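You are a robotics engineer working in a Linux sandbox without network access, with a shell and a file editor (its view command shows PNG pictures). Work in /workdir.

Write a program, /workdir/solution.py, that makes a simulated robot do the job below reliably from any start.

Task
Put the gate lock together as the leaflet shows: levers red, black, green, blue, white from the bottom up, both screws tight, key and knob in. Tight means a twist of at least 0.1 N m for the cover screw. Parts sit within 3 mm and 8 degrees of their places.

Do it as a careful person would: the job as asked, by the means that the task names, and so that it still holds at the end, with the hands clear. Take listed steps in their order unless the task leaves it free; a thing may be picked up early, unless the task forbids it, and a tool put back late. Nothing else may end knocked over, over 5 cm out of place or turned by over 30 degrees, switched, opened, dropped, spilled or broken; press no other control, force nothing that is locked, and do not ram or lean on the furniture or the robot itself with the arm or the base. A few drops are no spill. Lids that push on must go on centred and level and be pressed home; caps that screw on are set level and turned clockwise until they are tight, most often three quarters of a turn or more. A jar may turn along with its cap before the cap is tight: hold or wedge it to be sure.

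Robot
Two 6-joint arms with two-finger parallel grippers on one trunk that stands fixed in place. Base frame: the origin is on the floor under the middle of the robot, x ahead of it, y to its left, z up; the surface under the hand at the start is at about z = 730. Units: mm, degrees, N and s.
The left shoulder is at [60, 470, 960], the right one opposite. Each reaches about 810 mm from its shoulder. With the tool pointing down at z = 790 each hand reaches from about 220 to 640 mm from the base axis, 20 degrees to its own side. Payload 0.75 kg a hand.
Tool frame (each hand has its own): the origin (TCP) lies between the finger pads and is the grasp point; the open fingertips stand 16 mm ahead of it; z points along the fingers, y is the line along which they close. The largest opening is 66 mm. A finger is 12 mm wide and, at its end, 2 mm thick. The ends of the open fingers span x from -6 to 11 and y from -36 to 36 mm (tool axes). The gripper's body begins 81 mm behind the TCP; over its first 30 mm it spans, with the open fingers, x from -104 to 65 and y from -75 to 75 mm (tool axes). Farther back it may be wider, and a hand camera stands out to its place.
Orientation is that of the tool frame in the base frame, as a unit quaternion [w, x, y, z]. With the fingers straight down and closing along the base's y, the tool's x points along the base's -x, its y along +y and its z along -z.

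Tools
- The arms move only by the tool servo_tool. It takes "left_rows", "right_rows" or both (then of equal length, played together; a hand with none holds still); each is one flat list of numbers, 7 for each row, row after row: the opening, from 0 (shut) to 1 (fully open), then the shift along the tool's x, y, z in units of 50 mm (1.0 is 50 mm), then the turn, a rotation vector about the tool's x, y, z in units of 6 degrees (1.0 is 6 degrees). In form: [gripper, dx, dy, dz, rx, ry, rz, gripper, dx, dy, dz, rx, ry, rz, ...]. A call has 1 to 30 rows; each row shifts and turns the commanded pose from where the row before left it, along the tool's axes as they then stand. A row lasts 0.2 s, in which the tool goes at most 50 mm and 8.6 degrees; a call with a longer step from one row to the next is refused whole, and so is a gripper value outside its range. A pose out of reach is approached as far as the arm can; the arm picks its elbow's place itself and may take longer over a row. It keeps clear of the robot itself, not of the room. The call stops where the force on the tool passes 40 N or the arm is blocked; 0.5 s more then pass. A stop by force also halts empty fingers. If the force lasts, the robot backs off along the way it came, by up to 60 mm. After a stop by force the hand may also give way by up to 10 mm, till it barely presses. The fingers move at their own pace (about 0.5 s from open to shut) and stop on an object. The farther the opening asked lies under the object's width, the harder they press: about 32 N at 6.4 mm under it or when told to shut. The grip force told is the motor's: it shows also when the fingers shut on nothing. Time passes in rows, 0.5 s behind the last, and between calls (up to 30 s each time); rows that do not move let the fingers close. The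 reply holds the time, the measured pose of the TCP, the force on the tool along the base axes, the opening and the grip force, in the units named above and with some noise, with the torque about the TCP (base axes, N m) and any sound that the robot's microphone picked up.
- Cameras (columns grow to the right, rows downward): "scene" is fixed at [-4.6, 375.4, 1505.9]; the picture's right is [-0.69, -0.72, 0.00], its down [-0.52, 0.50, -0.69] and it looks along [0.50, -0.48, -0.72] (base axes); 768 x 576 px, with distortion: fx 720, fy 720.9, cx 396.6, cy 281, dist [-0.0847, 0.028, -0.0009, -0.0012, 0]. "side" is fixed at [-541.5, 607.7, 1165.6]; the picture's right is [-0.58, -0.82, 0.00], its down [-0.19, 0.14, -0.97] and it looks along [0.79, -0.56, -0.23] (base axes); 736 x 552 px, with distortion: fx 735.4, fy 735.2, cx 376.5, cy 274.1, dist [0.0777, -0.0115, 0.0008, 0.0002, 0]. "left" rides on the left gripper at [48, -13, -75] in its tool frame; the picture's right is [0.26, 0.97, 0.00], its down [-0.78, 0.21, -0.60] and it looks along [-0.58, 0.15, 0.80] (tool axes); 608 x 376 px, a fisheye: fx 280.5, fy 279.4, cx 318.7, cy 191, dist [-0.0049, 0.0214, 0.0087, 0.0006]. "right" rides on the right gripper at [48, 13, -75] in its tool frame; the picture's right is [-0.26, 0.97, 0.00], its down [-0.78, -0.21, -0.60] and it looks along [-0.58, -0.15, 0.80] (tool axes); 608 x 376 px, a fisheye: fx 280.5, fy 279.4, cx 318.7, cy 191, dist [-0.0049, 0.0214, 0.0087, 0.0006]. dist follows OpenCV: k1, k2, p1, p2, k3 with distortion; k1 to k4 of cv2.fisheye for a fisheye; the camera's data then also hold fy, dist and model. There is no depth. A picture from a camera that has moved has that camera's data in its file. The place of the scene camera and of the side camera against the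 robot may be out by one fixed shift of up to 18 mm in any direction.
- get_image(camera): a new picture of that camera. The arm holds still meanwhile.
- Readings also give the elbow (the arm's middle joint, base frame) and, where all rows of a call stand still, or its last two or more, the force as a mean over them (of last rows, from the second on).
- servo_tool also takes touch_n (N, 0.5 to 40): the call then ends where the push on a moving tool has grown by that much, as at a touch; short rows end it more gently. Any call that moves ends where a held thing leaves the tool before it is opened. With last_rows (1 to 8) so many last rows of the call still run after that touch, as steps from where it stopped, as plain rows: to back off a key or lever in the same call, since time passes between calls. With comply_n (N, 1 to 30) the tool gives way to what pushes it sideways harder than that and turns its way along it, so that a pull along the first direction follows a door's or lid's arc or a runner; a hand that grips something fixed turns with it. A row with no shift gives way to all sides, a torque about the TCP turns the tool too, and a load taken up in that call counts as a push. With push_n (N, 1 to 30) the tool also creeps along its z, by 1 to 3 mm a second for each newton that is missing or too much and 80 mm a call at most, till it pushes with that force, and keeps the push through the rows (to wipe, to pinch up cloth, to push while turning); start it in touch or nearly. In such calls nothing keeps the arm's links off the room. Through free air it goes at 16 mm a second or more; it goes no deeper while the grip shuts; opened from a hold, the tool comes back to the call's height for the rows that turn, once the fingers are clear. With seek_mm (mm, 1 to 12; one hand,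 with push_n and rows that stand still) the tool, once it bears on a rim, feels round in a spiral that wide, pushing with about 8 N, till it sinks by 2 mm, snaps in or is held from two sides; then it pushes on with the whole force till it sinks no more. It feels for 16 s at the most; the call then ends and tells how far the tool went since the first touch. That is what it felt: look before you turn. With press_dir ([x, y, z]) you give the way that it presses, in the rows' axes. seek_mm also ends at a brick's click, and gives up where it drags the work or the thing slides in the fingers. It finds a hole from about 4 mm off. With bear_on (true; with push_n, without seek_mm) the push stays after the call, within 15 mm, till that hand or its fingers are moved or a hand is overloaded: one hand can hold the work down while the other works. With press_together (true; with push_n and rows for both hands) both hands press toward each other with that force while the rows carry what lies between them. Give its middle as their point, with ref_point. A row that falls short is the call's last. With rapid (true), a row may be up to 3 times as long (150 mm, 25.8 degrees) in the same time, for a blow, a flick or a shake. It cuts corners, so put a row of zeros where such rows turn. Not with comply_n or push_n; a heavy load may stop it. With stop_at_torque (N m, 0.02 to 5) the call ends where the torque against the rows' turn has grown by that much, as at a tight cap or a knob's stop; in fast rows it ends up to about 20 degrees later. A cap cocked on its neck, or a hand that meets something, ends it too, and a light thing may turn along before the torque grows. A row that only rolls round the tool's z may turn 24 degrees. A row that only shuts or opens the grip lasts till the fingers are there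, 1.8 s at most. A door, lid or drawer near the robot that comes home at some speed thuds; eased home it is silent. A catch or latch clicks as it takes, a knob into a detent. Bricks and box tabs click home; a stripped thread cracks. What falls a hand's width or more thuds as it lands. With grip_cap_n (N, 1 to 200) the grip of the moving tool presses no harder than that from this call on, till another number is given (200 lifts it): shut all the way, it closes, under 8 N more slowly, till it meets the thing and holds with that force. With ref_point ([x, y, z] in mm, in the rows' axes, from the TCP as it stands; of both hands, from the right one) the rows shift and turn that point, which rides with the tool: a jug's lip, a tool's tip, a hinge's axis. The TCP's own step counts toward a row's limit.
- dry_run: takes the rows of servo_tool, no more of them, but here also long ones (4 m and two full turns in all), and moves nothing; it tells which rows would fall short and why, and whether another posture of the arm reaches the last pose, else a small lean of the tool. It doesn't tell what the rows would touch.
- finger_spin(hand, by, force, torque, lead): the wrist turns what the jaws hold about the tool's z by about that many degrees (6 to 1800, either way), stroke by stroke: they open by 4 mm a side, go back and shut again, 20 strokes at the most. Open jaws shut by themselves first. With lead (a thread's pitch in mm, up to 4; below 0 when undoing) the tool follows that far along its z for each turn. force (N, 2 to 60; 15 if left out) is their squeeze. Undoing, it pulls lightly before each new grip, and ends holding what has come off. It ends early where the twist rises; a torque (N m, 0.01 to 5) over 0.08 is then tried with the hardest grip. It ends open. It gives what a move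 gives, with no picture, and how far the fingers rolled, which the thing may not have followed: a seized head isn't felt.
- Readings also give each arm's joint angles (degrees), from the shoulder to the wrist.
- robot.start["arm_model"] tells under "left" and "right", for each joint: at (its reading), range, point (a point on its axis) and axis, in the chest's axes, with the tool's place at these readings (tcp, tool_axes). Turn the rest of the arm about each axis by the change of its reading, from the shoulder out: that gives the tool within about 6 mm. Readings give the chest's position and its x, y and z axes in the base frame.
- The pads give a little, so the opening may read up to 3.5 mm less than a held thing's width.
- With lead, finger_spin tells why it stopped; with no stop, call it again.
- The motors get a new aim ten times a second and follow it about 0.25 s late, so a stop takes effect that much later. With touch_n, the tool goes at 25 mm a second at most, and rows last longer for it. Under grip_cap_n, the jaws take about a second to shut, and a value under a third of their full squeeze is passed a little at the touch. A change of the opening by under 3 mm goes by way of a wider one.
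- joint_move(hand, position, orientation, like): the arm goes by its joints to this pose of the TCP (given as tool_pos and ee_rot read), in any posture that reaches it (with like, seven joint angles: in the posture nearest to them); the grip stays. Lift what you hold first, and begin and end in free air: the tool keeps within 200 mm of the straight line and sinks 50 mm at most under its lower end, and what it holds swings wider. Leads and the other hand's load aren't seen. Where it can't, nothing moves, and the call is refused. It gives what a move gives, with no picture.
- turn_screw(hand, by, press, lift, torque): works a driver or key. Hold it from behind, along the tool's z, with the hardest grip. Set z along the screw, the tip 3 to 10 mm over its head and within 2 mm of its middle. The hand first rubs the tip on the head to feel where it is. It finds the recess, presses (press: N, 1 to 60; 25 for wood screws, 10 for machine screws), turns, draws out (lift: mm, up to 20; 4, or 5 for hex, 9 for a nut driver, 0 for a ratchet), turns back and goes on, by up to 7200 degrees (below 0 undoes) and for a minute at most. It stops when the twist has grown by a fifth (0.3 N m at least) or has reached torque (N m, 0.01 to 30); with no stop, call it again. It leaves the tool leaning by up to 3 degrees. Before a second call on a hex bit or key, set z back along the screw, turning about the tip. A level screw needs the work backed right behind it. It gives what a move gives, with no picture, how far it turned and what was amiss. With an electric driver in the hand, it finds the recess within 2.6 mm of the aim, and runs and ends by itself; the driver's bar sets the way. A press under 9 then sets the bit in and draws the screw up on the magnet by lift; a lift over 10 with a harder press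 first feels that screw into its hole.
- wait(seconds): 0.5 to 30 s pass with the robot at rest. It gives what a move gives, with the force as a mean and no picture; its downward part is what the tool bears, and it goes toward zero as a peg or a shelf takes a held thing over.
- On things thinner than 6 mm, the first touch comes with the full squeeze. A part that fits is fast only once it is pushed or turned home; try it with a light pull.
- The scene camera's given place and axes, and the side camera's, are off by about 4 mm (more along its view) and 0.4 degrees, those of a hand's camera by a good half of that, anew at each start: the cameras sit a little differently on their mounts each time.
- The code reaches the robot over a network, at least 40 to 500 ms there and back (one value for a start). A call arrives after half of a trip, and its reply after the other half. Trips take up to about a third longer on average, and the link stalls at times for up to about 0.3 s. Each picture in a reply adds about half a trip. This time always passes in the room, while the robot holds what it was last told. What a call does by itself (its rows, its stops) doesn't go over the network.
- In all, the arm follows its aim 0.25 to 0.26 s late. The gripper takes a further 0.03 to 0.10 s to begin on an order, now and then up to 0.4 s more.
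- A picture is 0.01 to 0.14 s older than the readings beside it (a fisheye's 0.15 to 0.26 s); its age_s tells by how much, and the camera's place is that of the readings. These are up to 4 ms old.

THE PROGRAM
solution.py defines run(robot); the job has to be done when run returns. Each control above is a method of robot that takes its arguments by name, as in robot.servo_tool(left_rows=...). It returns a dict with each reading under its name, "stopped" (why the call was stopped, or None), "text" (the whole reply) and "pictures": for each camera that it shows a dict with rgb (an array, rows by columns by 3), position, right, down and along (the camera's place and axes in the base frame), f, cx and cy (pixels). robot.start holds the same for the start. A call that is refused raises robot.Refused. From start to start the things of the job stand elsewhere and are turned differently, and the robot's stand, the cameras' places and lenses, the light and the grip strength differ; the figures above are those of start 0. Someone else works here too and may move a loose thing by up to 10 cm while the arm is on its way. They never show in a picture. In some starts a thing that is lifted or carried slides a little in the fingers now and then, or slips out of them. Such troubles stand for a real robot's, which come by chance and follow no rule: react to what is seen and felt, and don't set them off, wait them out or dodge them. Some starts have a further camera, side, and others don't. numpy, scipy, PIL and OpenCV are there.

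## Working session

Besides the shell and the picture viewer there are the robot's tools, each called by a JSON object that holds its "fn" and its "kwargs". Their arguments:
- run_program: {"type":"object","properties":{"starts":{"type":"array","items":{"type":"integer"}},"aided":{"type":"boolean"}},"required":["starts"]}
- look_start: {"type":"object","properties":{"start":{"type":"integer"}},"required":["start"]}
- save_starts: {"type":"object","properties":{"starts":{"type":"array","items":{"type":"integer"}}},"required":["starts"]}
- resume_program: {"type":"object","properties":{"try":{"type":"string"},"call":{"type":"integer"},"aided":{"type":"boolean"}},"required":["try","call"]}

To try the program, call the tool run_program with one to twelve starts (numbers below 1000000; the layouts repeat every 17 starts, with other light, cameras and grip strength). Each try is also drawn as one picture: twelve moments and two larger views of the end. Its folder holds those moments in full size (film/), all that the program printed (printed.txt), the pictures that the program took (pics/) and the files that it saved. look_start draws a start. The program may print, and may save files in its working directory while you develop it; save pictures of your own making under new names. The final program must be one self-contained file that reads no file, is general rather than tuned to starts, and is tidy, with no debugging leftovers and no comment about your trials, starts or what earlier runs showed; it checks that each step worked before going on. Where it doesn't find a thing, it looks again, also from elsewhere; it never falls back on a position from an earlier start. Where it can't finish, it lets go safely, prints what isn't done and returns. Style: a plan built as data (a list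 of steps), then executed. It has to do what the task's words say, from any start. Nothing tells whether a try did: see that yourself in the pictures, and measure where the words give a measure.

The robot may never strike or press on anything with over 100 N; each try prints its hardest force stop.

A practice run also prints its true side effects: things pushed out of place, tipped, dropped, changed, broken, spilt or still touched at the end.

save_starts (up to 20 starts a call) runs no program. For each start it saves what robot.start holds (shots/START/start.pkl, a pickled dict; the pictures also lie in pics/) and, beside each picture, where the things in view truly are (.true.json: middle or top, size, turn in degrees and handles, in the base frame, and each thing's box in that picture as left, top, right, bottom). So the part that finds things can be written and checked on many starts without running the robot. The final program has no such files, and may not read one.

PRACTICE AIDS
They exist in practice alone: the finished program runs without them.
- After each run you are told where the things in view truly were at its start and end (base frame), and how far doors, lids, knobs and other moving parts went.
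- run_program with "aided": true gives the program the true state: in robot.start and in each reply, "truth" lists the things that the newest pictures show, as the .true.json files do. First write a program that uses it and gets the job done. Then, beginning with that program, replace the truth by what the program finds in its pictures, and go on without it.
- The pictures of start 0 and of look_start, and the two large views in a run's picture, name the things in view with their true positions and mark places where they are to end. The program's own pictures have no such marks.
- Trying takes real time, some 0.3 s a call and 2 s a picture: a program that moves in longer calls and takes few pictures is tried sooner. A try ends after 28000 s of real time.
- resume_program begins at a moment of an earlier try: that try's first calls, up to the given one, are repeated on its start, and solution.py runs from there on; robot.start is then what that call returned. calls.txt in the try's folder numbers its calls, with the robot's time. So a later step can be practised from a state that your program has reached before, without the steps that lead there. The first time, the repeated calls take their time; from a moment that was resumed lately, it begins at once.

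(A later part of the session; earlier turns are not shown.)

```bash
cd /workdir; cat src/10_geometry.py src/20_shapes.py src/25_models.py
```

```text
"""Put the gate lock together with two arms, guided by the hand cameras.

Every thing is a small solid model that is found by its colours and then fitted to the edges in a
picture. The same fits calibrate the arms. Poses are 4x4 matrices, in mm and degrees.
"""
import functools
import itertools
import math
from dataclasses import dataclass, field, replace

import cv2
import numpy as np
from scipy.spatial.transform import Rotation

TABLE = 730.0


# ---------------------------------------------------------------- geometry

def frame(rotation=None, position=(0, 0, 0)):
    pose = np.eye(4)
    pose[:3, 3] = position
    if rotation is not None:
        pose[:3, :3] = rotation
    return pose


def shift(x=0, y=0, z=0):
    return frame(None, (x, y, z))


def turn(axis, degrees):
    i, j = {"x": (1, 2), "y": (2, 0), "z": (0, 1)}[axis]
    c, s = math.cos(math.radians(degrees)), math.sin(math.radians(degrees))
    pose = np.eye(4)
    pose[i, i], pose[i, j], pose[j, i], pose[j, j] = c, -s, s, c
    return pose


def inv(pose):
    return frame(pose[:3, :3].T, -pose[:3, :3].T @ pose[:3, 3])


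def apply(pose, points):
    return np.asarray(points, float) @ pose[:3, :3].T + pose[:3, 3]


def twist(x):
    """The pose for a shift and a rotation vector."""
    return frame(cv2.Rodrigues(np.radians(x[3:]))[0], x[:3])


def untwist(pose):
    return np.r_[pose[:3, 3], np.degrees(Rotation.from_matrix(pose[:3, :3]).as_rotvec())]


def adjoint(pose):
    """Carries small twists from the pose's own axes into those that it is given in."""
    rotation = pose[:3, :3]
    matrix = np.zeros((6, 6))
    matrix[:3, :3] = matrix[3:, 3:] = rotation
    matrix[:3, 3:] = np.radians(np.cross(pose[:3, 3], rotation.T).T)
    return matrix


def unit(vectors):
    return vectors / (np.linalg.norm(vectors, axis=-1, keepdims=True) + 1e-12)


def angle(a, b):
    return math.degrees(math.acos(np.clip(a @ b, -1, 1)))


def heading(pose):
    return math.degrees(math.atan2(pose[1, 0], pose[0, 0]))


def level(pose, height):
    return shift(*pose[:2, 3], height) @ turn("z", heading(pose))


def raised(pose, by):
    return shift(z=by) @ pose


def swung(pose, point, degrees):
    """Turned about the upright axis through a point."""
    return shift(*point) @ turn("z", degrees) @ shift(*-point) @ pose


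def rescale(value, low, high):
    """0 at low, 1 at high, clipped."""
    return np.clip((value - low) / (high - low), 0, 1)


UP = np.array([0.0, 0.0, 1.0])
DOWN = turn("y", 180)


# ---------------------------------------------------------------- kinematics

SHOULDERS = {"left": (60, 470, 960), "right": (60, -470, 960)}
UPPER_ARM, FOREARM, HAND, ELBOW_OFFSET = 305.9, 300.0, 199.8, 11.3
JOINT_LOW = np.array([-170, -100, 24, -115, 10, -170])
JOINT_HIGH = np.array([170, 70, 140, 115, 121, 170])
JOINT_AXES = (2, 1, 1, 2, 1, 2)
JOINT_SIGNS = {"left": (-1, 1, 1, -1, 1, -1), "right": (1, 1, 1, 1, 1, 1)}


def joint_frames(hand, q):
    """The frames of the six joints, then that of the tool."""
    links = (turn("z", q[0]), turn("y", q[1] + ELBOW_OFFSET),
             shift(z=UPPER_ARM) @ turn("y", q[2] - ELBOW_OFFSET), turn("z", q[3]),
             shift(z=FOREARM) @ turn("y", q[4]), turn("z", q[5]), shift(z=HAND))
    return list(itertools.accumulate(links, np.matmul, initial=shift(*SHOULDERS[hand])))[1:]


def forward(hand, q):
    return joint_frames(hand, q)[-1]


def wrist_reach(hand, pose):
    """The wrist's place as seen from the shoulder."""
    return pose[:3, 3] - HAND * pose[:3, 2] - SHOULDERS[hand]


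def bearing(hand, point):
    x, y, _ = point - SHOULDERS[hand]
    return math.degrees(math.atan2(y, x))


def reach(hand, point):
    return np.linalg.norm((point - SHOULDERS[hand])[:2])


def inverse(hand, pose):
    """Joint angles, elbow up; the arm is stretched toward a pose that lies too far."""
    wrist = wrist_reach(hand, pose)
    d = np.clip(np.linalg.norm(wrist), 50, UPPER_ARM + FOREARM - 1.7)
    base = math.degrees(math.atan2(wrist[1], wrist[0]))
    lean = angle(unit(wrist), UP)
    upper = lean - math.degrees(math.acos((UPPER_ARM**2 + d * d - FOREARM**2) / (2 * UPPER_ARM * d)))
    lower = lean + math.degrees(math.acos((FOREARM**2 + d * d - UPPER_ARM**2) / (2 * FOREARM * d)))
    m = (turn("z", base) @ turn("y", lower))[:3, :3].T @ pose[:3, :3]
    return np.array([base, upper - ELBOW_OFFSET, lower - upper + ELBOW_OFFSET,
                     math.degrees(math.atan2(m[1, 2], m[0, 2])), angle(m[:, 2], UP),
                     math.degrees(math.atan2(m[2, 1], -m[2, 0]))])


def joint_margin(hand, pose):
    """How many degrees the nearest joint limit is off; below zero where the pose is out of reach."""
    q = inverse(hand, pose)
    return min(np.min(q - JOINT_LOW), np.min(JOINT_HIGH - q))


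# ---------------------------------------------------------------- solid models

def circle(x, y, radius, sides):
    a = np.arange(sides) * 2 * np.pi / sides
    radius *= 1 + (np.pi / sides) ** 2 / 3
    return np.c_[x + radius * np.cos(a), y + radius * np.sin(a)]


def prism(outline, z0, z1):
    return np.array([np.c_[outline, np.full(len(outline), z)] for z in (z0, z1)], float)


def box(x0, x1, y0, y1, z0, z1):
    return prism([(x0, y0), (x1, y0), (x1, y1), (x0, y1)], z0, z1)


def lathe(profile, x=0, y=0, sides=16):
    return np.array([np.c_[circle(x, y, r, sides), np.full(sides, z)] for r, z in profile])


def rod(x, y, radius, z0, z1, sides=16):
    return lathe([(radius, z0), (radius, z1)], x, y, sides)


def area_normal(ring):
    return np.cross(ring - ring[0], np.roll(ring, -1, 0) - ring[0]).sum(0)


MARKS = ("line", "red", "black", "green", "blue", "white")


class Shape:
    """Pieces, each a stack of rings and a kind: a material, "hole", "pit" or one of the flat MARKS."""

    def __init__(self, pieces, step=2.0):
        self.pieces = pieces
        lines, faces = [], []
        for rings, kind in pieces:
            if area_normal(rings[0]) @ (rings[-1] - rings[0]).mean(0) < 0:
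                rings = rings[:, ::-1]
            lines += self._lines(rings, kind)
            faces += self._faces(rings, kind)
        self.triangles, self.normals, self.signs = map(np.array, zip(*faces))
        start, end, first, second, marked = map(np.array, zip(*lines))
        lengths = np.linalg.norm(end - start, axis=1)
        counts = np.maximum(1, np.round(lengths / step)).astype(int)
        line = np.repeat(np.arange(len(counts)), counts)
        along = np.concatenate([(np.arange(n) + 0.5) / n for n in counts])
        self.points = start[line] + (end - start)[line] * along[:, None]
        self.tangents = unit(end - start)[line]
        self.lengths = (lengths / counts)[line]
        self.sides = first[line], second[line]
        self.sharp = (((first * second).sum(1) < 0.8) | marked)[line]
        solids = [rings for rings, kind in pieces if kind not in ("hole", "pit", *MARKS)]
        self.corners = np.concatenate([rings.reshape(-1, 3) for rings in solids])
        self.middle = (self.corners.min(0) + self.corners.max(0)) / 2
        self.radius = np.linalg.norm(self.corners - self.middle, axis=1).max()
        self.blocks = np.array([self._block(rings) for rings in solids])

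    @staticmethod
    def _normals(rings, kind):
        """Outward normals of the bottom cap, the side faces and the top cap."""
        following = np.roll(rings, -1, 1)
        sides = unit(np.cross(following[1:] - rings[:-1], rings[1:] - following[:-1]))
        top, bottom = unit(area_normal(rings[-1])), -unit(area_normal(rings[0]))
        return top if kind == "pit" else bottom, -sides if kind in ("hole", "pit") else sides, top

    def _lines(self, rings, kind):
        bottom, sides, top = self._normals(rings, kind)
        levels, n = rings.shape[:2]
        if kind in MARKS:
            return [(rings[-1, j - 1], rings[-1, j], top, top, True) for j in range(n)]
        normals = np.concatenate([np.tile(bottom, (1, n, 1)), sides, np.tile(top, (1, n, 1))])
        return ([(rings[i, j], rings[i, (j + 1) % n], normals[i, j], normals[i + 1, j], False)
                 for i in range(levels) for j in range(n)]
                + [(rings[i, j], rings[i + 1, j], sides[i, j - 1], sides[i, j], False)
                   for i in range(levels - 1) for j in range(n)])

    def _faces(self, rings, kind):
        """Triangles with a sign: the caps of holes and pits cancel the faces that they lie in."""
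        if kind in MARKS:
            return []
        bottom, sides, top = self._normals(rings, kind)
        levels, n = rings.shape[:2]
        faces = []
        for i, j in itertools.product(range(levels - 1), range(n)):
            a, b, c, d = rings[i, j], rings[i, (j + 1) % n], rings[i + 1, (j + 1) % n], rings[i + 1, j]
            faces += [((a, b, c), sides[i, j], 1), ((a, c, d), sides[i, j], 1)]
        for ring, normal, cut in ((rings[0], bottom, kind == "hole"), (rings[-1], top, kind in ("hole", "pit"))):
            areas = np.cross(ring[1:-1] - ring[0], ring[2:] - ring[0]) @ top
            faces += [((ring[0], ring[j], ring[j + 1]), normal, np.sign(area) * (-1 if cut else 1))
                      for j, area in enumerate(areas, 1) if abs(area) > 1e-6]
        return faces

    @staticmethod
    def _block(rings):
        """A box around a piece (middle, half size, radius of its upright edges) for clearances."""
        low, high = rings.min((0, 1)), rings.max((0, 1))
        half = (high - low) / 2
        return np.r_[(low + high) / 2, half, half[0] if abs(half[0] - half[1]) < 0.01 < rings.shape[1] - 8 else 0]

    def hits(self, eye, points):
        """Which faces, of those that are turned to the eye, lie between it and each point."""
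        facing = np.flatnonzero(((eye - self.triangles[:, 0]) * self.normals).sum(1) > 0)
        corners = self.triangles[facing] - eye
        planes = np.cross(corners, np.roll(corners, -1, 1))
        volume = (planes[:, 0] * corners[:, 2]).sum(1)
        planes = (planes * np.sign(volume)[:, None, None]).astype(np.float32)
        rays = (points - eye - 0.7 * unit(points - eye) + (3e-4, 6e-4, 1e-4)).astype(np.float32)
        a, b, c = (rays @ planes[:, k].T for k in range(3))
        return facing, (a > 0) & (b > 0) & (c > 0) & (a + b + c > np.abs(volume).astype(np.float32))

    def hides(self, eye, points):
        facing, crossed = self.hits(eye, points)
        return crossed @ self.signs[facing].astype(np.float32) > 0.5

    def seen_edges(self, eye):
        view = unit(eye - self.points)
        a, b = ((view * normals).sum(1) for normals in self.sides)
        index = np.flatnonzero(np.where(self.sharp, (a > 0.03) | (b > 0.03), a * b < 0))
        return index[~self.hides(eye, self.points[index] + 0.15 * (self.sides[0] + self.sides[1])[index])]

    def distance(self, points):
        """Rough distance of each point from the solid, below zero inside."""
        rounding = self.blocks[:, 6]
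        d = np.abs(points[:, None] - self.blocks[:, :3]) - self.blocks[:, 3:6]
        dx, dy, dz = d[..., 0] + rounding, d[..., 1] + rounding, d[..., 2]
        flat = np.hypot(np.maximum(dx, 0), np.maximum(dy, 0)) + np.minimum(np.maximum(dx, dy), 0) - rounding
        return (np.hypot(np.maximum(flat, 0), np.maximum(dz, 0)) + np.minimum(np.maximum(flat, dz), 0)).min(1)


# The origin of each model lies in its bottom face. The case's x points to the end with the gaps.

CASE = Shape([
    (box(-85, 85, -60, -56, 0, 29), "dark"), (box(-85, 85, 56, 60, 0, 29), "dark"),
    (box(-85, -81, -56, 56, 0, 29), "dark"), (box(-81, 85, -56, 56, 0, 4), "dark"),
    (box(81, 85, -56, -16, 4, 29), "dark"), (box(81, 85, 12, 35, 4, 29), "dark"),
    (box(81, 85, 54.6, 56, 4, 29), "dark"),
    (rod(-68, 43, 7.6, 4, 29), "dark"), (rod(-68, 43, 2.6, 12, 29, 12), "pit"),
    (rod(66, -43, 7.6, 4, 29), "dark"), (rod(66, -43, 2.6, 12, 29, 12), "pit"),
    (lathe([(3.9, 4), (3.9, 35), (2.7, 37)], -40, -2), "dark"), (rod(2, -36, 1.9, 4, 27, 12), "dark"),
    (lathe([(3, 4), (3, 34.5), (1.8, 36.5)], 66, 23, 12), "dark"),
    (rod(-18, 32, 13.6, 4, 8.2, 24), "dark"), (rod(-18, 32, 10.4, 4, 8.2, 24), "pit"),
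    (box(-48, -44.7, 24.4, 55.5, 4, 14), "dark"), (box(10.5, 30, 41.7, 44.8, 4, 14), "dark")], 2.5)

BOLT = Shape([
    (box(22, 78, -12.7, 12.7, 0, 24.5), "steel"), (box(-78, 22, -11.8, 11.8, 0, 3.5), "steel"),
    (box(-75, -47.4, -5, 5, 0, 3.5), "hole"), (box(-20.8, -15.2, -2.8, 2.8, 3.5, 23.5), "steel")])

LATCH = Shape([
    (prism([(30, 0), (72, 0), (72, 4), (57.6, 23.5), (30, 23.5)], -8.75, 8.75)[..., [0, 2, 1]], "steel"),
    (box(-72, 30, 2, 9.4, 0, 11), "steel"), (box(-72, -64.5, -21.4, 2, 0, 17), "steel")])

RING = Shape([(rod(0, 0, 9.2, 0, 9, 20), "brass"), (rod(0, 0, 2.75, 0, 9, 12), "hole")], 1.0)

FOLLOWER = Shape([
    (rod(0, 0, 10.2, 0, 24.5, 24), "brass"), (box(-4.3, 4.3, -4.3, 4.3, 0, 24.5), "hole"),
    (box(-16.2, -8.4, -10.5, 10.5, 6.2, 16.3), "brass")], 1.2)

KEYHOLE = np.r_[np.roll(circle(2, -36.3, 6.1, 12), 2, 0)[:-1], [(-1.1, -54.5), (5.1, -54.5)]]
COVER = Shape([
    (box(-85, 85, -60, 60, 0, 2.6), "dark"), (lathe([(16, 2.6), (16, 9.3), (13.1, 12.7)], -18, 32, 24), "brass"),
    (rod(-18, 32, 6.05, 0, 12.7), "hole"), (prism(KEYHOLE, 0, 2.6), "hole"),
    (rod(-68, 43, 3.4, 0, 2.6, 12), "hole"), (rod(66, -43, 3.4, 0, 2.6, 12), "hole"),
    (rod(-40, -2, 4.55, 0, 2.6, 12), "hole"), (rod(66, 23, 3.7, 0, 2.6, 12), "hole")])

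SCREW = Shape([
    (rod(0, 0, 3, 0, 19.5, 12), "steel"),
    (lathe([(5.4, 19.5), (5.4, 22), (5.05, 23), (4.3, 23.7), (3, 24)]), "steel")], 0.8)

KEY = Shape([
    (rod(0, 68, 17.85, -2.9, 2.9, 24)[..., [2, 0, 1]], "steel"),
    (rod(0, 68, 13.2, -2.9, 2.9, 24)[..., [2, 0, 1]], "hole"),
    (rod(0, 0, 4.7, 0, 52.3), "steel"), (box(-1.75, 1.75, -16.2, -4.1, 0.8, 15), "steel")], 1.5)

KNOB = Shape([
    (box(-4, 4, -4, 4, 0, 31), "steel"), (rod(0, 0, 10.8, 31, 37, 20), "brass"), (rod(0, 0, 8, 37, 44), "brass"),
    (lathe([(11, 44), (17, 47), (20.9, 51), (23, 57), (22.2, 62), (19, 68), (10, 71.5), (2, 72.5)], sides=24), "brass")],
    1.5)

KEY_BLOCK = Shape([(box(-100, 100, -27, 27, 0, 30), "wood")], 3)
KEY_IN_BLOCK = shift(-50, 0, 6)


def lever(colour, belly, gate):
    """The origin lies in the pivot hole; the belly and the gate in the window differ by colour."""
    low, high = gate - 3.6, gate + 3.6
    body = [(-11, -15), (22.3, -15), (34.1, -15 - belly), (50.1, -15 - belly), (61.5, -15), (66, -15), (66, 15),
            (-11, 15)]
    window = [(30.1, -11.6), (38, -11.6), (38, low), (48.1, low), (48.1, -11.6), (56, -11.6), (56, 5.7),
              (48.1, 5.7), (48.1, high), (38, high), (38, 5.7), (30.1, 5.7)]
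    top = 3.6
    return Shape([(prism(body, 0, top), "brass"), (rod(0, 0, 4.6, 0, top), "hole"), (prism(window, 0, top), "hole"),
                  (box(8.1, 25.9, -15, 15, top, top + 0.05), colour)], 1.5)


def finger_pieces(side, grow=0.0):
    """One finger, its tip on the tool's middle plane: a wedge, a knuckle and a base."""
    g = grow
    wedge = np.array([[(22.8 + g, 7.3 - g, -57), (23.3 + g, 32.8 + g, -57), (-21.6 - g, 32.8 + g, -57),
                       (-27.6 - g, 7.3 - g, -57)],
                      [(8.8 + g, -g, 16 + g), (8.8 + g, 1.5 + g, 16 + g), (-1.2 - g, 1.5 + g, 16 + g),
                       (-1.2 - g, -g, 16 + g)]])
    knuckle = rod(18.8, -49.9, 8.8 + g, 7.3 - g, 25.7 + g, 20)[..., [0, 2, 1]]
    window = np.array([[(2.5, 1.75 + y, -1.6), (11, 6.1 + y, -45), (-13.3, 6.1 + y, -45)] for y in (0.01, -0.01)])
    pieces = [(wedge, "dark"), (knuckle, "dark"), (box(-22, 23, 7, 34, -90, -57), "dark"), (window, "line")]
    return [(rings * (1, side, 1), kind) for rings, kind in pieces]


FINGERS = {side: Shape(finger_pieces(side), 1.5) for side in (-1, 1)}
FINGER_SHADOWS = {side: Shape(finger_pieces(side, 1.0)[:3], 50) for side in (-1, 1)}


def finger_shadows(tool, width):
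    return [(FINGER_SHADOWS[side], tool @ shift(y=side * width / 2)) for side in (-1, 1)]


def finger_pair(width):
    """The edges of both fingers that stand out well in the hand's own picture."""
    shape = Shape([(rings + (0, side * width / 2, 0), kind) for side in (-1, 1) for rings, kind in finger_pieces(side)],
                  1.5)
    x, z = shape.points[:, 0], shape.points[:, 2]
    shape.lengths = shape.lengths * ((z > -36) | ((z > -50) & (x < -15)) | ((z > -57) & (x > 24)))
    return shape
```

```bash
cd /workdir; cat src/30_vision.py src/55_calibration.py src/60_parts.py
```

```text
# ---------------------------------------------------------------- pictures and edge fitting

def sample(image, pixels):
    pixels = pixels.astype(np.float32)
    return cv2.remap(image, pixels[..., 0], pixels[..., 1], cv2.INTER_LINEAR, borderMode=cv2.BORDER_REPLICATE)


class Picture:
    """A fisheye picture from a hand, with the arm's state when it was taken."""

    def __init__(self, arm, data):
        self.arm, self.q, self.width = arm, arm.q.copy(), arm.width
        self.data, self.rgb = data, data["rgb"]
        self.focal, self.centre = np.array([data["f"], data["fy"]]), np.array([data["cx"], data["cy"]])
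        self.distortion = data["dist"]
        self.image = cv2.GaussianBlur(np.sqrt(self.rgb.astype(np.float32) + 6) * 16, (0, 0), 0.6)
        self.responses = self.materials = None
        self.update()

    def update(self):
        """Take over the arm's newest calibration."""
        self.tool = self.arm.true_pose(self.q)
        self.pose = self.tool @ self.arm.mount
        self.eye = self.pose[:3, 3]

    def project(self, points):
        local = (points - self.eye) @ self.pose[:3, :3]
        radius = np.hypot(local[..., 0], local[..., 1]) + 1e-9
        theta = np.arctan2(radius, local[..., 2])
        t, (k1, k2, k3, k4) = theta * theta, self.distortion
        scale = theta * (1 + t * (k1 + t * (k2 + t * (k3 + t * k4)))) / radius
        return local[..., :2] * scale[..., None] * self.focal + self.centre

    def rays(self, pixels):
        flat = (pixels - self.centre) / self.focal
        radius = np.linalg.norm(flat, axis=-1) + 1e-9
        grid = np.linspace(0, 1.4, 60)
        theta = np.interp(radius, grid * np.polyval([*self.distortion[::-1], 1], grid * grid), grid)
        local = np.concatenate([flat * (np.sin(theta) / radius)[..., None], np.cos(theta)[..., None]], -1)
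        return local @ self.pose[:3, :3].T

    def inside(self, pixels):
        height, width = self.rgb.shape[:2]
        u, v = pixels[..., 0], pixels[..., 1]
        return (u > 3) & (u < width - 4) & (v > 3) & (v < height - 4) & (np.hypot(u - width / 2, v - height / 2) < 295)

    def fingers(self):
        return finger_shadows(self.tool, self.width)

    def hidden(self, points, solids):
        """Which points lie behind one of the (shape, pose) pairs."""
        covered = np.zeros(len(points), bool)
        for shape, pose in solids:
            eye, local = apply(inv(pose), self.eye), apply(inv(pose), points)
            rays, middle = unit(local - eye), shape.middle - eye
            near = ~covered & (np.linalg.norm(np.cross(rays, middle), axis=1) < shape.radius)
            if near.any():
                covered[near] = shape.hides(eye, local[near])
        return covered

    def outline(self, shape, pose, solids):
        """The visible edge points of a shape: in space, in the picture, their normals and their weights."""
        index = shape.seen_edges(apply(inv(pose), self.eye))
        index = index[(shape.lengths[index] > 0) & self.inside(self.project(apply(pose, shape.points[index])))]
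        index = index[~self.hidden(apply(pose, shape.points[index]), solids)]
        points = apply(pose, shape.points[index])
        pixels = self.project(points)
        along = (self.project(points + 0.1 * shape.tangents[index] @ pose[:3, :3].T) - pixels) * 10
        weights = np.minimum(np.linalg.norm(along, axis=1) * shape.lengths[index], 4)
        return points, pixels, unit(along)[:, ::-1] * (1, -1), weights

    def gradients(self, points, pivot):
        """How the points move in the picture with a twist about the pivot: n x 2 x 6."""
        pixels = self.project(points)
        moves = np.stack([(self.project(points + 0.01 * axis) - pixels) * 100 for axis in pivot[:3, :3].T], -1)
        return np.concatenate([moves, np.radians(np.cross(apply(inv(pivot), points)[:, None], moves))], -1)

    def nearest_edges(self, pixels, normals, reach):
        """For each point, how far along its normal the likeliest edge lies, and how clear it is."""
        steps = np.arange(-reach - 1.5, reach + 1.51, 0.5)
        lines = pixels[:, None] + normals[:, None] * steps[:, None]
        along = normals[:, None, ::-1] * (1, -1)
        profile = sum(sample(self.image, lines + k * along) for k in (-1, 0, 1)) / 3
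        slope = np.linalg.norm(profile[:, 2:] - profile[:, :-2], axis=2) / math.sqrt(3)
        before, here, after, steps = slope[:, :-2], slope[:, 1:-1], slope[:, 2:], steps[2:-2]
        peak = (here >= after) & (here > before) & (here > 1.25)
        best = (peak * (here / (here + 5)) ** 2 * np.exp(-0.5 * (steps / (0.6 * reach)) ** 2)).argmax(1)
        at = np.arange(len(pixels)), best
        a, b, c = before[at], here[at], after[at]
        return steps[best] + 0.5 * np.clip(0.5 * (a - c) / (a - 2 * b + c - 1e-6), -1, 1), peak[at] * b * b / (b * b + 6)

    def edge_response(self, level):
        """Edge strength in twelve directions, spread widely (level 0) to not at all (level 2)."""
        if self.responses is None:
            gx, gy = (cv2.Sobel(self.image, cv2.CV_32F, *d, scale=1 / 8) for d in ((1, 0), (0, 1)))
            mean = np.full((1, 3), 1 / 3)
            cos, sin = cv2.transform(gx * gx - gy * gy, mean), cv2.transform(2 * gx * gy, mean)
            size = cv2.magnitude(cos, sin) + 1e-6
            maps = [np.maximum(cos * math.cos(a) + sin * math.sin(a), 0) ** 2 / (size * (size + 9))
                    for a in np.arange(12) * np.pi / 6]
            self.responses = [np.stack([cv2.GaussianBlur(cv2.dilate(m, np.ones((r + 1, r + 1))), (0, 0), 0.5 + r / 2)
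                                        for m in maps]) for r in (4, 2, 0)]
        return self.responses[level]


@dataclass
class Fit:
    pose: np.ndarray
    score: float = 0.0              # share of the model's visible edges that the pictures bear out
    support: float = 0.0            # their length in pixels
    information: np.ndarray = None  # about the shape's own axes


@dataclass
class Guess:
    """A shape at a pose that may be off by sigma (mm, degrees) in the pivot's axes."""
    shape: Shape
    pose: np.ndarray
    pivot: np.ndarray
    sigma: tuple
    solids: list = field(default_factory=list)
    behind_fingers: bool = True

    def moved(self, x):
        return self.pivot @ twist(x) @ inv(self.pivot) @ self.pose

    def outline(self, picture, x):
        solids = self.solids + (picture.fingers() if self.behind_fingers else [])
        return picture.outline(self.shape, self.moved(x), solids)

    def refine(self, pictures, x=np.zeros(6), reaches=(4, 3, 2, 2)):
        """Pull the model's edges onto the nearest ones in the pictures."""
        prior = np.diag(1 / np.array(self.sigma, float) ** 2)
        for reach in reaches:
            rows = []
            for picture in pictures:
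                points, pixels, normals, lengths = self.outline(picture, x)
                if len(points) >= 8:
                    pivot = frame(self.pivot[:3, :3], apply(self.pivot, x[:3]))
                    slopes = np.einsum("nk,nkj->nj", normals, picture.gradients(points, pivot))
                    rows.append((slopes, lengths, *picture.nearest_edges(pixels, normals, reach)))
            if not rows:
                return Fit(self.pose)
            slopes, lengths, offsets, clarity = map(np.concatenate, zip(*rows))
            step = np.zeros(6)
            for width in (0.7, 0.45, 0.3):
                misfit = (offsets - slopes @ step) / (width * reach)
                weights = clarity * lengths * (2 / reach / (1 + misfit**2)) ** 2
                information = slopes.T @ (slopes * weights[:, None])
                step = np.linalg.solve(information + prior, slopes.T @ (weights * offsets) - prior @ x)
            x = np.r_[x[:3] + step[:3], untwist(twist(step) @ twist(x))[3:]]
        support = clarity * lengths @ np.exp(-0.5 * ((offsets - slopes @ step) / 0.6) ** 2)
        carry = adjoint(inv(pivot) @ self.moved(x))
        return Fit(self.moved(x), support / lengths.sum(), support, carry.T @ information @ carry)

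    def search(self, pictures, tries=2000, keep=3):
        """Try many poses around the guess against the edge maps, and refine the best few."""
        random, sigma = np.random.default_rng(0), np.array(self.sigma, float)
        views, metric = [], np.zeros((6, 6))
        for picture in pictures:
            points, pixels, normals, lengths = self.outline(picture, np.zeros(6))
            if len(points) >= 8:
                some = random.permutation(len(points))[:max(60, 160 // len(pictures))]
                moves, normals = picture.gradients(points[some], self.pivot), normals[some]
                direction = np.round(np.arctan2(normals[:, 1], normals[:, 0]) * 12 / np.pi).astype(int) % 12
                views.append((picture, pixels[some] + 0.5, moves, direction, lengths[some] * len(points) / len(some)))
                slopes = np.einsum("nk,nkj->nj", normals, moves)
                metric += slopes.T @ slopes / len(some)
        if not views:
            return Fit(self.pose)
        metric /= len(views)

        def rate(xs, level):
            total = 0
            for picture, pixels, moves, direction, lengths in views:
                response = picture.edge_response(level)
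                u, v = (np.clip(pixels[:, k] + xs @ moves[:, k].T, 0, response.shape[2 - k] - 1).astype(int)
                        for k in (0, 1))
                total = total + response[direction, v, u] @ lengths
            return total / sum(view[4].sum() for view in views) - 0.004 * ((xs / sigma) ** 2).sum(1)

        xs = random.normal(size=(tries, 6)) * sigma
        xs[0] = 0
        xs = xs[np.argsort(-rate(xs, 0))[:40]]
        for level, spread in ((0, 3), (0, 2), (1, 1.5), (1, 1), (2, 0.6)):
            scatter = np.linalg.cholesky(np.linalg.inv(metric * 3 / spread**2 + np.diag(2 / sigma**2)))
            near = xs[:, None] + random.normal(size=(len(xs), 40, 6)) @ scatter.T
            near[:, 0] = xs
            rates = rate(near.reshape(-1, 6), level).reshape(len(xs), -1)
            xs = near[np.arange(len(xs)), rates.argmax(1)][np.argsort(-rates.max(1))]
        distinct = []
        for x in xs:
            if all((x - other) @ metric @ (x - other) > 2 for other in distinct):
                distinct.append(x)
        return max((self.refine(pictures, x) for x in distinct[:keep]), key=lambda fit: fit.score)

    def search_twice(self, picture, wider, margin=0.05):
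        """The fit near the guess, unless a wider search finds a clearly better one."""
        near = self.search([picture])
        far = replace(self, sigma=np.hypot(self.sigma, wider)).search([picture])
        return far if far.score > near.score + margin and far.support > near.support else near


# ---------------------------------------------------------------- calibration

UNEXPLAINED = np.array([0.3, 0.3, 0.3, 0.2, 0.2, 0.2])   # what the arm's model leaves over, at the tool


def seat_camera(arm, pictures):
    """Find where the camera sits on the hand: the open fingers are what stays dark in all its pictures."""
    picture = Picture(arm, dict(pictures[0].data, rgb=np.max([picture.rgb for picture in pictures], 0)))
    guess = Guess(finger_pair(picture.width), picture.tool, picture.pose, (3, 3, 3, 0.2, 0.2, 0.2), behind_fingers=False)
    fits = [guess.refine([picture], np.r_[start, 0, 0, 0], (16, 12, 8, 5, 3, 2, 2))
            for start in itertools.product((-4.5, 0, 4.5), repeat=3)]
    arm.mount = inv(max(fits, key=lambda fit: fit.score).pose) @ picture.pose


@dataclass(eq=False)
class Landmark:
    """A thing while it lies level at a known height and isn't moved."""
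    pose: np.ndarray


class Calibration:
    """Least squares over all sightings of landmarks, for the arms' errors and the landmarks' places."""

    def __init__(self, arms):
        self.arms, self.sightings = list(arms), []
        self.covariance = np.diag(np.tile(ERROR_SIGMA, len(self.arms)) ** 2)

    def columns(self, arm):
        return np.arange(len(ERROR_SIGMA)) + self.arms.index(arm) * len(ERROR_SIGMA)

    def doubt(self, picture, pose):
        """How far off a thing at this pose may seem in the picture, in its own axes."""
        slopes = adjoint(inv(pose)) @ picture.arm.error_twists(picture.q)
        columns = self.columns(picture.arm)
        return np.sqrt(np.diag(slopes @ self.covariance[np.ix_(columns, columns)] @ slopes.T)
                       + adjoint(inv(pose) @ picture.tool) ** 2 @ UNEXPLAINED**2)

    def add(self, picture, landmark, fit):
        seen, information = inv(picture.tool) @ fit.pose, fit.information / 4
        carry = adjoint(seen)
        slack = carry.T @ np.diag(UNEXPLAINED**-2) @ carry
        weight = information - information @ np.linalg.solve(information + slack, information)
        self.sightings.append((picture.arm, picture.q, landmark, seen, weight))

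    def solve(self, rounds=2):
        landmarks = list(dict.fromkeys(sighting[2] for sighting in self.sightings))
        count, level = len(self.covariance), [0, 1, 5]
        prior = np.r_[np.tile(ERROR_SIGMA, len(self.arms)) ** -2, np.full(3 * len(landmarks), 1e-4)]
        for _ in range(rounds):
            errors = np.concatenate([arm.errors for arm in self.arms] + [np.zeros(3 * len(landmarks))])
            rows = []
            for arm, q, landmark, seen, weight in self.sightings:
                back = inv(landmark.pose)
                rows.append((np.r_[self.columns(arm), count + 3 * landmarks.index(landmark) + np.arange(3)],
                             np.c_[adjoint(back) @ arm.error_twists(q), -np.eye(6)[:, level]],
                             untwist(back @ arm.true_pose(q) @ seen), weight))
            step = None
            for _ in range(4):
                normal, gradient = np.diag(prior), prior * errors
                for columns, slopes, misfit, weight in rows:
                    left = np.zeros(6) if step is None else misfit + slopes @ step[columns]
                    weighted = slopes.T @ weight / (1 + left @ weight @ left / 12)
                    normal[np.ix_(columns, columns)] += weighted @ slopes
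                    gradient[columns] += weighted @ misfit
                step = -np.linalg.solve(normal, gradient)
            for arm in self.arms:
                arm.errors = arm.errors + step[self.columns(arm)]
            for landmark, (x, y, yaw) in zip(landmarks, step[count:].reshape(-1, 3)):
                landmark.pose = landmark.pose @ shift(x, y) @ turn("z", yaw)
        self.covariance = np.linalg.inv(normal)[:count, :count]


# ---------------------------------------------------------------- parts and how to hold them

ANY_TURN = tuple(range(0, 360, 15))
LEANS = (-20, -10, 0, 7, 14, 21, 28, 35, 42, 49, 56)


@dataclass(eq=False)
class Grasp:
    pose: np.ndarray    # of the tool, in the part's axes
    width: float
    cost: float


def grasps(point, width, azimuths=(0, 180), leans=LEANS, depth=0, floor=0.0, best=5, cost=0):
    """Fingertips at a depth past a point of the part; at azimuth 0 they close along y and lean toward x."""
    x, y, z = point
    return [Grasp(shift(x, y, max(z, floor + 5 * abs(math.sin(math.radians(lean))))) @ turn("z", azimuth)
                  @ turn("y", -lean) @ DOWN @ shift(z=depth) @ inv(FINGERTIP), width,
                  cost + (abs(lean - best) / 25) ** 3)
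            for azimuth in azimuths for lean in leans]


@dataclass(eq=False)
class Thing:
    name: str
    shape: Shape
    grasps: list = field(default_factory=list)
    turns: tuple = (0,)             # turns about its z that leave it the same
    rests: tuple = (frame(),)       # how it may stand on the table or on its stand
    wobble: tuple = 0               # how far from such a rest it may be
    nearly_round: bool = False      # its turn shows only from close by
    mass: float = 0.0
    centre: tuple = (0, 0, 0)       # of its mass
    stand: object = None            # the thing that it may stick in
    holder: object = None           # the arm or the thing that carries it
    local: np.ndarray = None        # its pose on the holder, else in the base frame
    landmark: Landmark = None
    last_seen: np.ndarray = None    # where it was when it was lost
    home: np.ndarray = None         # where it was found
    turned: float = 0               # how far it was screwed in
    fitted: list = field(default_factory=list)      # the parts that were seated in it

    @property
    def pose(self):
        """None while it isn't known."""
        if self.holder is None:
            return self.local
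        carrier = self.holder.pose
        return None if carrier is None else carrier @ self.local

    def put(self, pose, holder=None):
        self.holder = holder
        self.local = pose if holder is None else inv(holder.pose) @ pose

    def lose(self):
        if self.pose is not None:
            self.last_seen = apply(self.pose, self.shape.middle)
        self.holder = self.local = self.landmark = None

    def pieces(self, pose):
        """The corners and the kind of each of its pieces, and of those of the parts in it."""
        return ([(apply(pose, rings.reshape(-1, 3)), kind) for rings, kind in self.shape.pieces]
                + [piece for part in self.fitted for piece in part.pieces(pose @ part.local)])

    def carries(self, other):
        return other is self or isinstance(other.holder, Thing) and self.carries(other.holder)

    def distance(self, a, b):
        return np.linalg.norm((apply(a, self.shape.middle) - apply(b, self.shape.middle))[:2])

    def alike(self, a, b):
        """Whether two poses differ by less than a fit can make up for."""
        points = self.shape.corners
        return any(np.abs(apply(a, points) - apply(b @ turn("z", degrees), points)).max() < 8 + self.shape.radius / 8
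                   for degrees in self.turns)

    def payload(self, in_hand):
        return self.mass, apply(in_hand, self.centre)


LEVERS = {"red": (5.9, -2), "black": (1.4, -7), "green": (4.4, -4), "blue": (2.8, -8), "white": (7.3, -3)}


def lock_parts():
    """Everything that is looked for, the most striking first."""
    wall_grasps = [grasp for x in (-40, -20, 20, 40) for y in (-58, 58)
                   for grasp in grasps((x, y, 19), 4, leans=LEANS[:7])]
    lever_grasps = (grasps((12, 0, -1), 30, floor=-0.8)
                    + grasps((9.5, -3, 0), 41.1, (90, 270), LEANS[:-3], floor=-0.8, cost=2))
    key_grasps = grasps((0, 0, 68), 5.8, (90, 270), depth=-9, best=15) + grasps((0, 0, 68), 35.7, depth=4, cost=3)
    on_stand, block = (shift(z=14), frame()), Thing("key block", KEY_BLOCK, turns=(0, 180))
    return [
        Thing("case", CASE, wall_grasps),
        *(Thing(colour + " lever", lever(colour, *form), lever_grasps, rests=on_stand, mass=0.05, centre=(25, 0, 2))
          for colour, form in LEVERS.items()),
        Thing("cover", COVER, grasps((-18, 32, 4.5), 32, (210, 30), LEANS[:7], floor=3.4), rests=on_stand,
              wobble=(0, 0, 4, 4, 4, 0), mass=0.45),
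        Thing("bolt", BOLT, grasps((31, 0, 15), 25.4), mass=0.33, centre=(35, 0, 10)),
        Thing("latch", LATCH, grasps((37, 0, 17), 17.5), mass=0.2, centre=(17, 0, 9)),
        Thing("knob", KNOB, grasps((0, 0, 57), 46, range(0, 90, 15), depth=5, best=28), (0, 90, 180, 270),
              wobble=(0, 0, 4, 3, 3, 0), nearly_round=True, mass=0.3, centre=(0, 0, 55)),
        block,
        Thing("key", KEY, key_grasps, rests=(), wobble=(0, 0, 1, 2, 2, 0), mass=0.05, centre=(0, 0, 40), stand=block),
        Thing("follower", FOLLOWER, grasps((0, 0, 19), 20.4, ANY_TURN), nearly_round=True, mass=0.06),
        Thing("ring", RING, grasps((0, 0, 4), 18.4, (0,), floor=1.5), ANY_TURN),
        *(Thing(name, SCREW, grasps((0, 0, 21.5), 11, (0,), depth=3, best=10), ANY_TURN)
          for name in ("first screw", "second screw"))]


@functools.cache
def hand_points(width):
    """Points on the fingers and the gripper's body, for clearances."""
    tip, root = finger_pieces(1)[0][0][::-1]
    outline = [np.r_[ring, (ring + np.roll(ring, 1, 0))[1::2] / 2] for ring in (tip, root)]
    finger = np.concatenate([outline[0] + (outline[1] - outline[0]) * d / 73
                             for d in (0, 3, 6, 9, 12, 16, 20, 25, 31, 38, 48, 60, 73)]) + (0, width / 2, 0)
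    rail = itertools.product((-24, 24), range(-75, 76, 15), (-78,))
    cameras = [(x, y, z) for x, z in ((40, -80), (55, -73), (66, -85), (-45, -88), (-75, -108), (-112, -98))
               for y in (-26, -13, 0, 13, 26)]
    wrist = itertools.product((-30, 30), (-30, 0, 30), (-110, -140, -170, -200))
    return np.r_[finger, finger * (1, -1, 1), [*rail, *cameras, *wrist]]
```

```bash
cd /workdir; cat src/65_finding.py src/70_scene.py
```

```text
# ---------------------------------------------------------------- finding things by their colours

CELL = 2
MAP_CORNER, MAP_SIZE = np.array([160, -720]), np.array([304, 592])


def colours(picture):
    """Logarithms of the brightness, and of red and blue against green."""
    red, green, blue = cv2.split(np.log(cv2.GaussianBlur(picture.rgb.astype(np.float32), (0, 0), 0.6) + 4))
    return cv2.merge([green, red - green, blue - green])


def table_colour(pictures):
    """The commonest colour in the middle of the table."""
    points = np.array(list(itertools.product(range(260, 640, 10), range(-520, 330, 10), [TABLE])))
    found = []
    for picture in pictures:
        pixels = picture.project(points)
        pixels = pixels[picture.inside(pixels) & ~picture.hidden(points, picture.fingers())].astype(int)
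        found.append(colours(picture)[pixels[:, 1], pixels[:, 0]])
    return np.median(np.concatenate(found), 0)


def materials(picture):
    """How much each pixel looks like each material, from 0 to 255."""
    light, red, blue = cv2.split(colours(picture) - picture.arm.table_colour)
    grey = rescale(blue, 0.06, 0.13) * rescale(blue, 0.5, 0.38) * rescale(red, -0.4, -0.3) * rescale(red, 0.3, 0.15)
    glare = rescale(picture.rgb.min(2).astype(np.float32), 190, 230)
    maps = {
        "anything": np.ones_like(light),
        "table": rescale(np.hypot(red, blue), 0.09, 0.05),
        "wood": rescale(np.hypot(red - 0.08, blue + 0.09), 0.09, 0.05),
        "ground": rescale(np.hypot(red - 0.03, (blue + 0.03) / 1.2), 0.14, 0.09) * (1 - glare),
        "dark": grey * rescale(light, 0.5, 0.1),
        "steel": np.maximum(grey * rescale(light, -1.3, -0.8), glare),
        "brass": np.maximum(rescale(blue, -0.15, -0.27) * rescale(red, 0.4, 0.3), 0.7 * glare),
        "red": rescale(red, 0.2, 0.35),
        "green": rescale(red, -0.28, -0.42) * rescale(blue, 0.2, 0.05),
        "blue": rescale(blue, 0.33, 0.45),
        "white": np.maximum(grey, glare) * rescale(light, 0.1, 0.3),
        "black": grey * rescale(light, 0.2, 0)}
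    return {name: (255 * value).astype(np.uint8) for name, value in maps.items()}


def clear_pixels(picture, solids):
    """The pixels that show neither the lens's rim nor one of the solids."""
    height, width = picture.rgb.shape[:2]
    clear = picture.inside(np.mgrid[:width, :height].T).astype(np.uint8, order="C")
    for shape, pose in solids:
        for rings, _ in shape.pieces:
            corners = rings.reshape(-1, 3)
            points = apply(pose, (corners[:, None] + corners[::len(corners) // 8 + 1]).reshape(-1, 3) / 2)
            points = np.r_[points, apply(pose, corners)]
            points = points[unit(points - picture.eye) @ picture.pose[:3, 2] > 0.1]
            if len(points):
                cv2.fillConvexPoly(clear, cv2.convexHull(picture.project(points).round().astype(np.int32)), 0)
    return cv2.erode(clear, np.ones((5, 5)))


def probes(thing, rest):
    """For each material, points on top of a resting thing; and points around it, where the ground should show."""
    half, middle = int(thing.shape.radius) + 12, apply(rest, thing.shape.middle) * (1, 1, 0)
    pieces = sorted(((points - middle, kind) for points, kind in thing.pieces(rest)),
                    key=lambda piece: piece[0][:, 2].max())
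    top = np.zeros((2 * half, 2 * half), np.uint8)
    for number, (points, _) in enumerate(pieces, 1):
        cv2.fillConvexPoly(top, cv2.convexHull((points[:, 1::-1] + half).round().astype(np.int32)), number)
    heights = np.array([0] + [points[:, 2].max() - 0.15 * np.ptp(points[:, 2]) for points, _ in pieces])[top]
    ground = "table" if pieces[0][1] == "wood" else "ground"
    kinds = np.array([ground] + [kind for _, kind in pieces])[top]
    heights[top == 0] = np.median(heights[top > 0])
    near = cv2.distanceTransform((top == 0).astype(np.uint8), cv2.DIST_L2, 3) < 8
    random, groups = np.random.default_rng(0), {}
    for kind in sorted(set(kinds.flat) - {"hole", "pit"}):
        margin = 7 if kind == ground else 3
        cells = np.argwhere(cv2.erode((kinds == kind).astype(np.uint8), np.ones((margin, margin))) * near)
        cells = random.permutation(cells)[:36]
        if len(cells):
            groups[kind] = np.c_[cells - half, heights[tuple(cells.T)]]
    return groups, middle


class TopView:
    """Pictures laid together as seen from above, on planes at any height; the solids are left out."""

    def __init__(self, pictures, solids):
        self.views, self.sums = [], {}
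        for picture in pictures:
            picture.materials = picture.materials or materials(picture)
            self.views.append((picture, clear_pixels(picture, solids + picture.fingers())))

    def sum(self, material, height):
        if (material, height) not in self.sums:
            cells = np.mgrid[:MAP_SIZE[0]:8, :MAP_SIZE[1]:8].transpose(1, 2, 0) + 3.5
            points = np.insert(MAP_CORNER + CELL * cells, 2, TABLE + height, axis=2)
            total, size = 0, tuple(MAP_SIZE[::-1])
            for picture, clear in self.views:
                steepness = np.maximum(-unit(points - picture.eye)[..., 2], 0).astype(np.float32)
                total = total + (sample(picture.materials[material] * clear, cv2.resize(picture.project(points), size))
                                 * cv2.resize(steepness**4 / 255, size))
            self.sums[material, height] = total
        return self.sums[material, height]

    def share(self, material, height, unseen=0.0):
        return (self.sum(material, height) + 0.03 * unseen) / (self.sum("anything", height) + 0.03)

    def match(self, thing, rest, yaws):
        """For each yaw, a map of how well the colours agree with the thing's middle lying in each cell."""
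        groups, middle = probes(thing, rest)
        pad, (rows, columns) = int(1.5 * thing.shape.radius + 18) // CELL + 1, MAP_SIZE
        layer = functools.cache(lambda kind, height: np.pad(self.share(kind, height, 0.3), pad))
        for yaw in yaws:
            agreement = 1
            for kind, points in groups.items():
                total = np.zeros(MAP_SIZE, np.float32)
                for i, j, height in np.round(apply(turn("z", yaw), points) / (CELL, CELL, 4)).astype(int):
                    total += layer(kind, 4 * height)[pad + i:pad + i + rows, pad + j:pad + j + columns]
                agreement = agreement * total / len(points)
            yield turn("z", yaw) @ shift(*-middle) @ rest, agreement ** (1 / len(groups))

    def proposals(self, thing):
        """Poses where the colours agree with a thing, each with its agreement, the best first."""
        found, step = [], yaw_step(thing.shape)
        for rest in thing.rests:
            span = 360 / len(thing.turns) if rest[2, 2] > 0.9 else 360
            for pose, agreement in self.match(thing, rest, np.arange(0, span, step)):
                peaks = np.argwhere((agreement > 0.35) & (agreement == cv2.dilate(agreement, np.ones((9, 9)))))
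                found += [(agreement[i, j], shift(*MAP_CORNER + (CELL * i, CELL * j), TABLE) @ pose) for i, j in peaks]
        return sorted(found, key=lambda proposal: -proposal[0])


def yaw_step(shape):
    return np.clip(600 / shape.radius, 5, 15)


def footprints(solids):
    cells = np.zeros(MAP_SIZE, np.uint8)
    for shape, pose in solids:
        corners = np.round((apply(pose, shape.corners)[:, :2] - MAP_CORNER) / CELL).astype(np.int32)
        cv2.fillConvexPoly(cells, cv2.convexHull(corners[:, ::-1].copy()), 1)
    return cells > 0


def gaps(taken):
    """A map of the distance to the nearest taken cell."""
    return CELL * (cv2.distanceTransform((~taken).astype(np.uint8), cv2.DIST_L2, 3) - 0.5)


def look_up(cells, points):
    i, j = np.clip(np.round((points[:, :2] - MAP_CORNER) / CELL).astype(int), 0, MAP_SIZE - 1).T
    return cells[i, j]


class Clutter:
    """Where the table is bare, and what else stands on it: low wooden stands, and higher things such as tools."""
    middle, radius = np.zeros(3), math.inf

    def __init__(self, pictures, solids):
        view = TopView(pictures, solids)
        bare = cv2.medianBlur(np.minimum(view.share("table", 0), view.share("table", 12)), 3) > 0.5
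        other = (view.sum("anything", 12) > 0.05) & ~bare & (gaps(footprints(solids)) > 8)
        wooden = cv2.medianBlur(view.share("ground", 12), 5) > 0.5
        _, regions = cv2.connectedComponents(cv2.morphologyEx(other.astype(np.uint8), cv2.MORPH_OPEN, np.ones((2, 2))))
        beyond = np.isin(regions, np.r_[0, regions[0], regions[-1], regions[:, 0], regions[:, -1]])
        self.gaps = {height: gaps(~beyond & cells) for height, cells in ((14, wooden), (32, ~wooden))}
        standing = footprints([(shape, pose) for shape, pose in solids if abs(pose[2, 3] - TABLE) < 2])
        self.bare = bare | (gaps(standing) < 12) & ~other

    def distance(self, points):
        return np.min([np.maximum(look_up(cells, points), points[:, 2] - TABLE - height)
                       for height, cells in self.gaps.items()], 0)


# ---------------------------------------------------------------- the scene

FOUND = 0.3     # the least share of its edges that must show for a thing to count as found from afar
SEEN = 0.42     # the same from close by


class Scene:
    """Where everything is, as far as the pictures have shown."""

    def __init__(self, arms):
        self.arms = arms
        self.calibration = Calibration(arms)
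        self.things = {thing.name: thing for thing in lock_parts()}
        self.clutter = None

    def solids(self, *but):
        return [(thing.shape, thing.pose) for thing in self.things.values()
                if thing.pose is not None and thing not in but]

    def obstacles(self, *but):
        """The clutter, and all but some things and what they carry."""
        left_out = [other for other in self.things.values() for thing in but if thing and thing.carries(other)]
        return self.solids(*left_out) + ([(self.clutter, frame())] if self.clutter else [])

    @staticmethod
    def clearance(points, solids, least):
        """The distance of the points from the solids, where it is less than the least so far."""
        for shape, pose in solids:
            local = apply(inv(pose), points)
            near = local[np.linalg.norm(local - shape.middle, axis=1) < shape.radius + max(least, 0)]
            if len(near):
                least = min(least, shape.distance(near).min())
        return least

    def guess(self, thing, picture, slack):
        """A thing may be off by slack about its middle, and by what the calibration leaves open."""
        pose = thing.pose
        pivot = frame(pose[:3, :3] if pose[2, 2] > 0.9 else None, apply(pose, thing.shape.middle))
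        sigma = np.hypot(self.calibration.doubt(picture, pivot), slack)
        return Guess(thing.shape, pose, pivot, sigma, self.solids(thing))

    def best_views(self, thing, pictures):
        """The pictures that show a fair part of a thing, each with the length of its edges."""
        solids = self.solids(thing)
        views = [(picture.outline(thing.shape, thing.pose, solids + picture.fingers())[3].sum(), picture)
                 for picture in pictures]
        most = max(length for length, _ in views)
        return sorted((view for view in views if view[0] > 0.2 * most), key=lambda view: -view[0])

    def candidates(self, thing, pictures, wanted):
        """Distinct poses worth a closer look: in its stand, and where the colours agree and there is room."""
        solids, chosen = self.solids(), []
        for agreement, pose in TopView(pictures, solids).proposals(thing):
            if len(chosen) == 10 or chosen and agreement < 0.75 * chosen[0][0]:
                break
            near = [other for _, other in chosen if thing.distance(pose, other) < thing.shape.radius]
            if (len(near) < 4 and not any(thing.alike(pose, other) for other in near) and wanted(pose)
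                    and self.clearance(apply(pose, thing.shape.corners), solids, 0) > -4):
                chosen.append((agreement, pose))
        if thing.stand and thing.stand.pose is not None:
            chosen += [(1, thing.stand.pose @ turn("z", degrees) @ KEY_IN_BLOCK) for degrees in thing.stand.turns]
        return chosen

    def find(self, thing, pictures, wanted=lambda pose: True):
        """Look for a lost thing, and take the candidate that its colours and edges bear out best."""
        slack = np.hypot((2.5, 2.5, 0.3, 0.3, 0.3, yaw_step(thing.shape) / 3), thing.wobble)
        tried = []
        for agreement, pose in self.candidates(thing, pictures, wanted):
            thing.put(pose)
            views = self.best_views(thing, pictures)[:3]
            support = sum(self.guess(thing, picture, slack).search([picture], keep=2).support for _, picture in views)
            tried.append((support / (40 + sum(length for length, _ in views)), agreement, pose))
        score, _, pose = max(tried, key=lambda entry: entry[0] * entry[1], default=(0, 0, None))
        thing.put(pose if score > FOUND else None)
        if score > FOUND:
            self.settle(thing, pictures, slack)
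            if thing.home is None or thing.distance(thing.home, thing.pose) > 50:
                thing.home = thing.pose
        return score > FOUND

    def find_all(self, pictures):
        """The large things go first, to calibrate the arms; then everything is looked for in the sharper views."""
        for least in (60, 0):
            for thing in self.things.values():
                thing.lose()
            for thing in self.things.values():
                if thing.shape.radius > least:
                    self.find(thing, pictures, lambda pose: abs(pose[2, 3] - TABLE - thing.rests[0][2, 3]) < 1)
        self.clutter = Clutter(pictures, self.solids())

    def settle(self, thing, pictures, slack):
        """Fit a found thing in all pictures; a large one that lies level also calibrates the arms."""
        views, rest = [picture for _, picture in self.best_views(thing, pictures)], thing.pose
        steady = rest[2, 2] > 0.9 and not np.any(thing.wobble)
        if not steady or thing.shape.radius < 30:
            thing.put(self.guess(thing, views[0], slack).search(views[:5]).pose)
            thing.landmark = Landmark(level(thing.pose, rest[2, 3])) if steady else None
            return
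        thing.landmark = Landmark(rest)
        for picture in views:
            fit = self.guess(thing, picture, slack).search([picture])
            if fit.score > 0.5 and fit.support > 100:
                self.calibration.add(picture, thing.landmark, fit)
                self.calibration.solve(1)
                thing.put(thing.landmark.pose)
                for other in pictures:
                    other.update()
        for other in self.things.values():
            if other.landmark is not None and other.holder is None:
                other.put(other.landmark.pose)

    def see(self, thing, picture, slack=(2, 2, 0.3, 0.3, 0.3, 2)):
        """Take a resting thing's pose from a picture, and improve the calibration with it."""
        fit = self.guess(thing, picture, slack).search_twice(picture, (6, 6, 0, 0, 0, 5))
        if fit.score < SEEN or fit.support < 40:
            return False
        seen = inv(picture.tool) @ fit.pose
        if thing.landmark is not None:
            if thing.distance(fit.pose, thing.landmark.pose) > 3:
                thing.landmark = Landmark(level(fit.pose, thing.landmark.pose[2, 3]))
            self.calibration.add(picture, thing.landmark, fit)
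            self.calibration.solve(1)
            picture.update()
        thing.put(picture.tool @ seen, thing.holder)
        return True

    def see_held(self, thing, picture):
        """Find how a part lies between the fingers; it may have slid or swung."""
        arm = picture.arm
        fit = Guess(thing.shape, picture.tool @ arm.as_gripped, picture.tool @ FINGERTIP, (1, 0.4, 1, 1, 2, 1),
                    self.solids(thing)).search_twice(picture, (4, 0.3, 4, 2, 10, 2))
        if fit.score < SEEN:
            return False
        if np.abs(untwist(inv(picture.tool @ arm.as_gripped) @ fit.pose)).max() > 3:
            arm.as_gripped = inv(picture.tool) @ fit.pose
        thing.put(fit.pose, arm)
        return True

    def see_seated(self, thing, picture):
        """Find how a part lies on its holder, which has just been fitted in this picture, if it shows well enough."""
        fit = Guess(thing.shape, thing.pose, thing.pose @ shift(*thing.shape.middle), (0.8, 0.8, 0.4, 0.5, 0.5, 1.5),
                    self.solids(thing)).search_twice(picture, (3, 3, 4, 5, 5, 6), 0.1)
        if fit.score > SEEN and fit.support > 80:
            thing.put(fit.pose, thing.holder)

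    def see_turn(self, thing, picture):
        """Find how a nearly round part is turned about its own axis."""
        poses = [thing.pose @ turn("z", degrees) for degrees in range(0, 360 // len(thing.turns), 10)]
        fits = [Guess(thing.shape, pose, pose @ shift(*thing.centre), (0.2, 0.2, 0.2, 1, 1, 6),
                      self.solids(thing)).refine([picture], reaches=(3, 2, 2)) for pose in poses]
        fits[0].score += 0.02
        thing.put(max(fits, key=lambda fit: fit.score).pose, thing.holder)
        if thing.holder is picture.arm:
            picture.arm.as_gripped = thing.local
```

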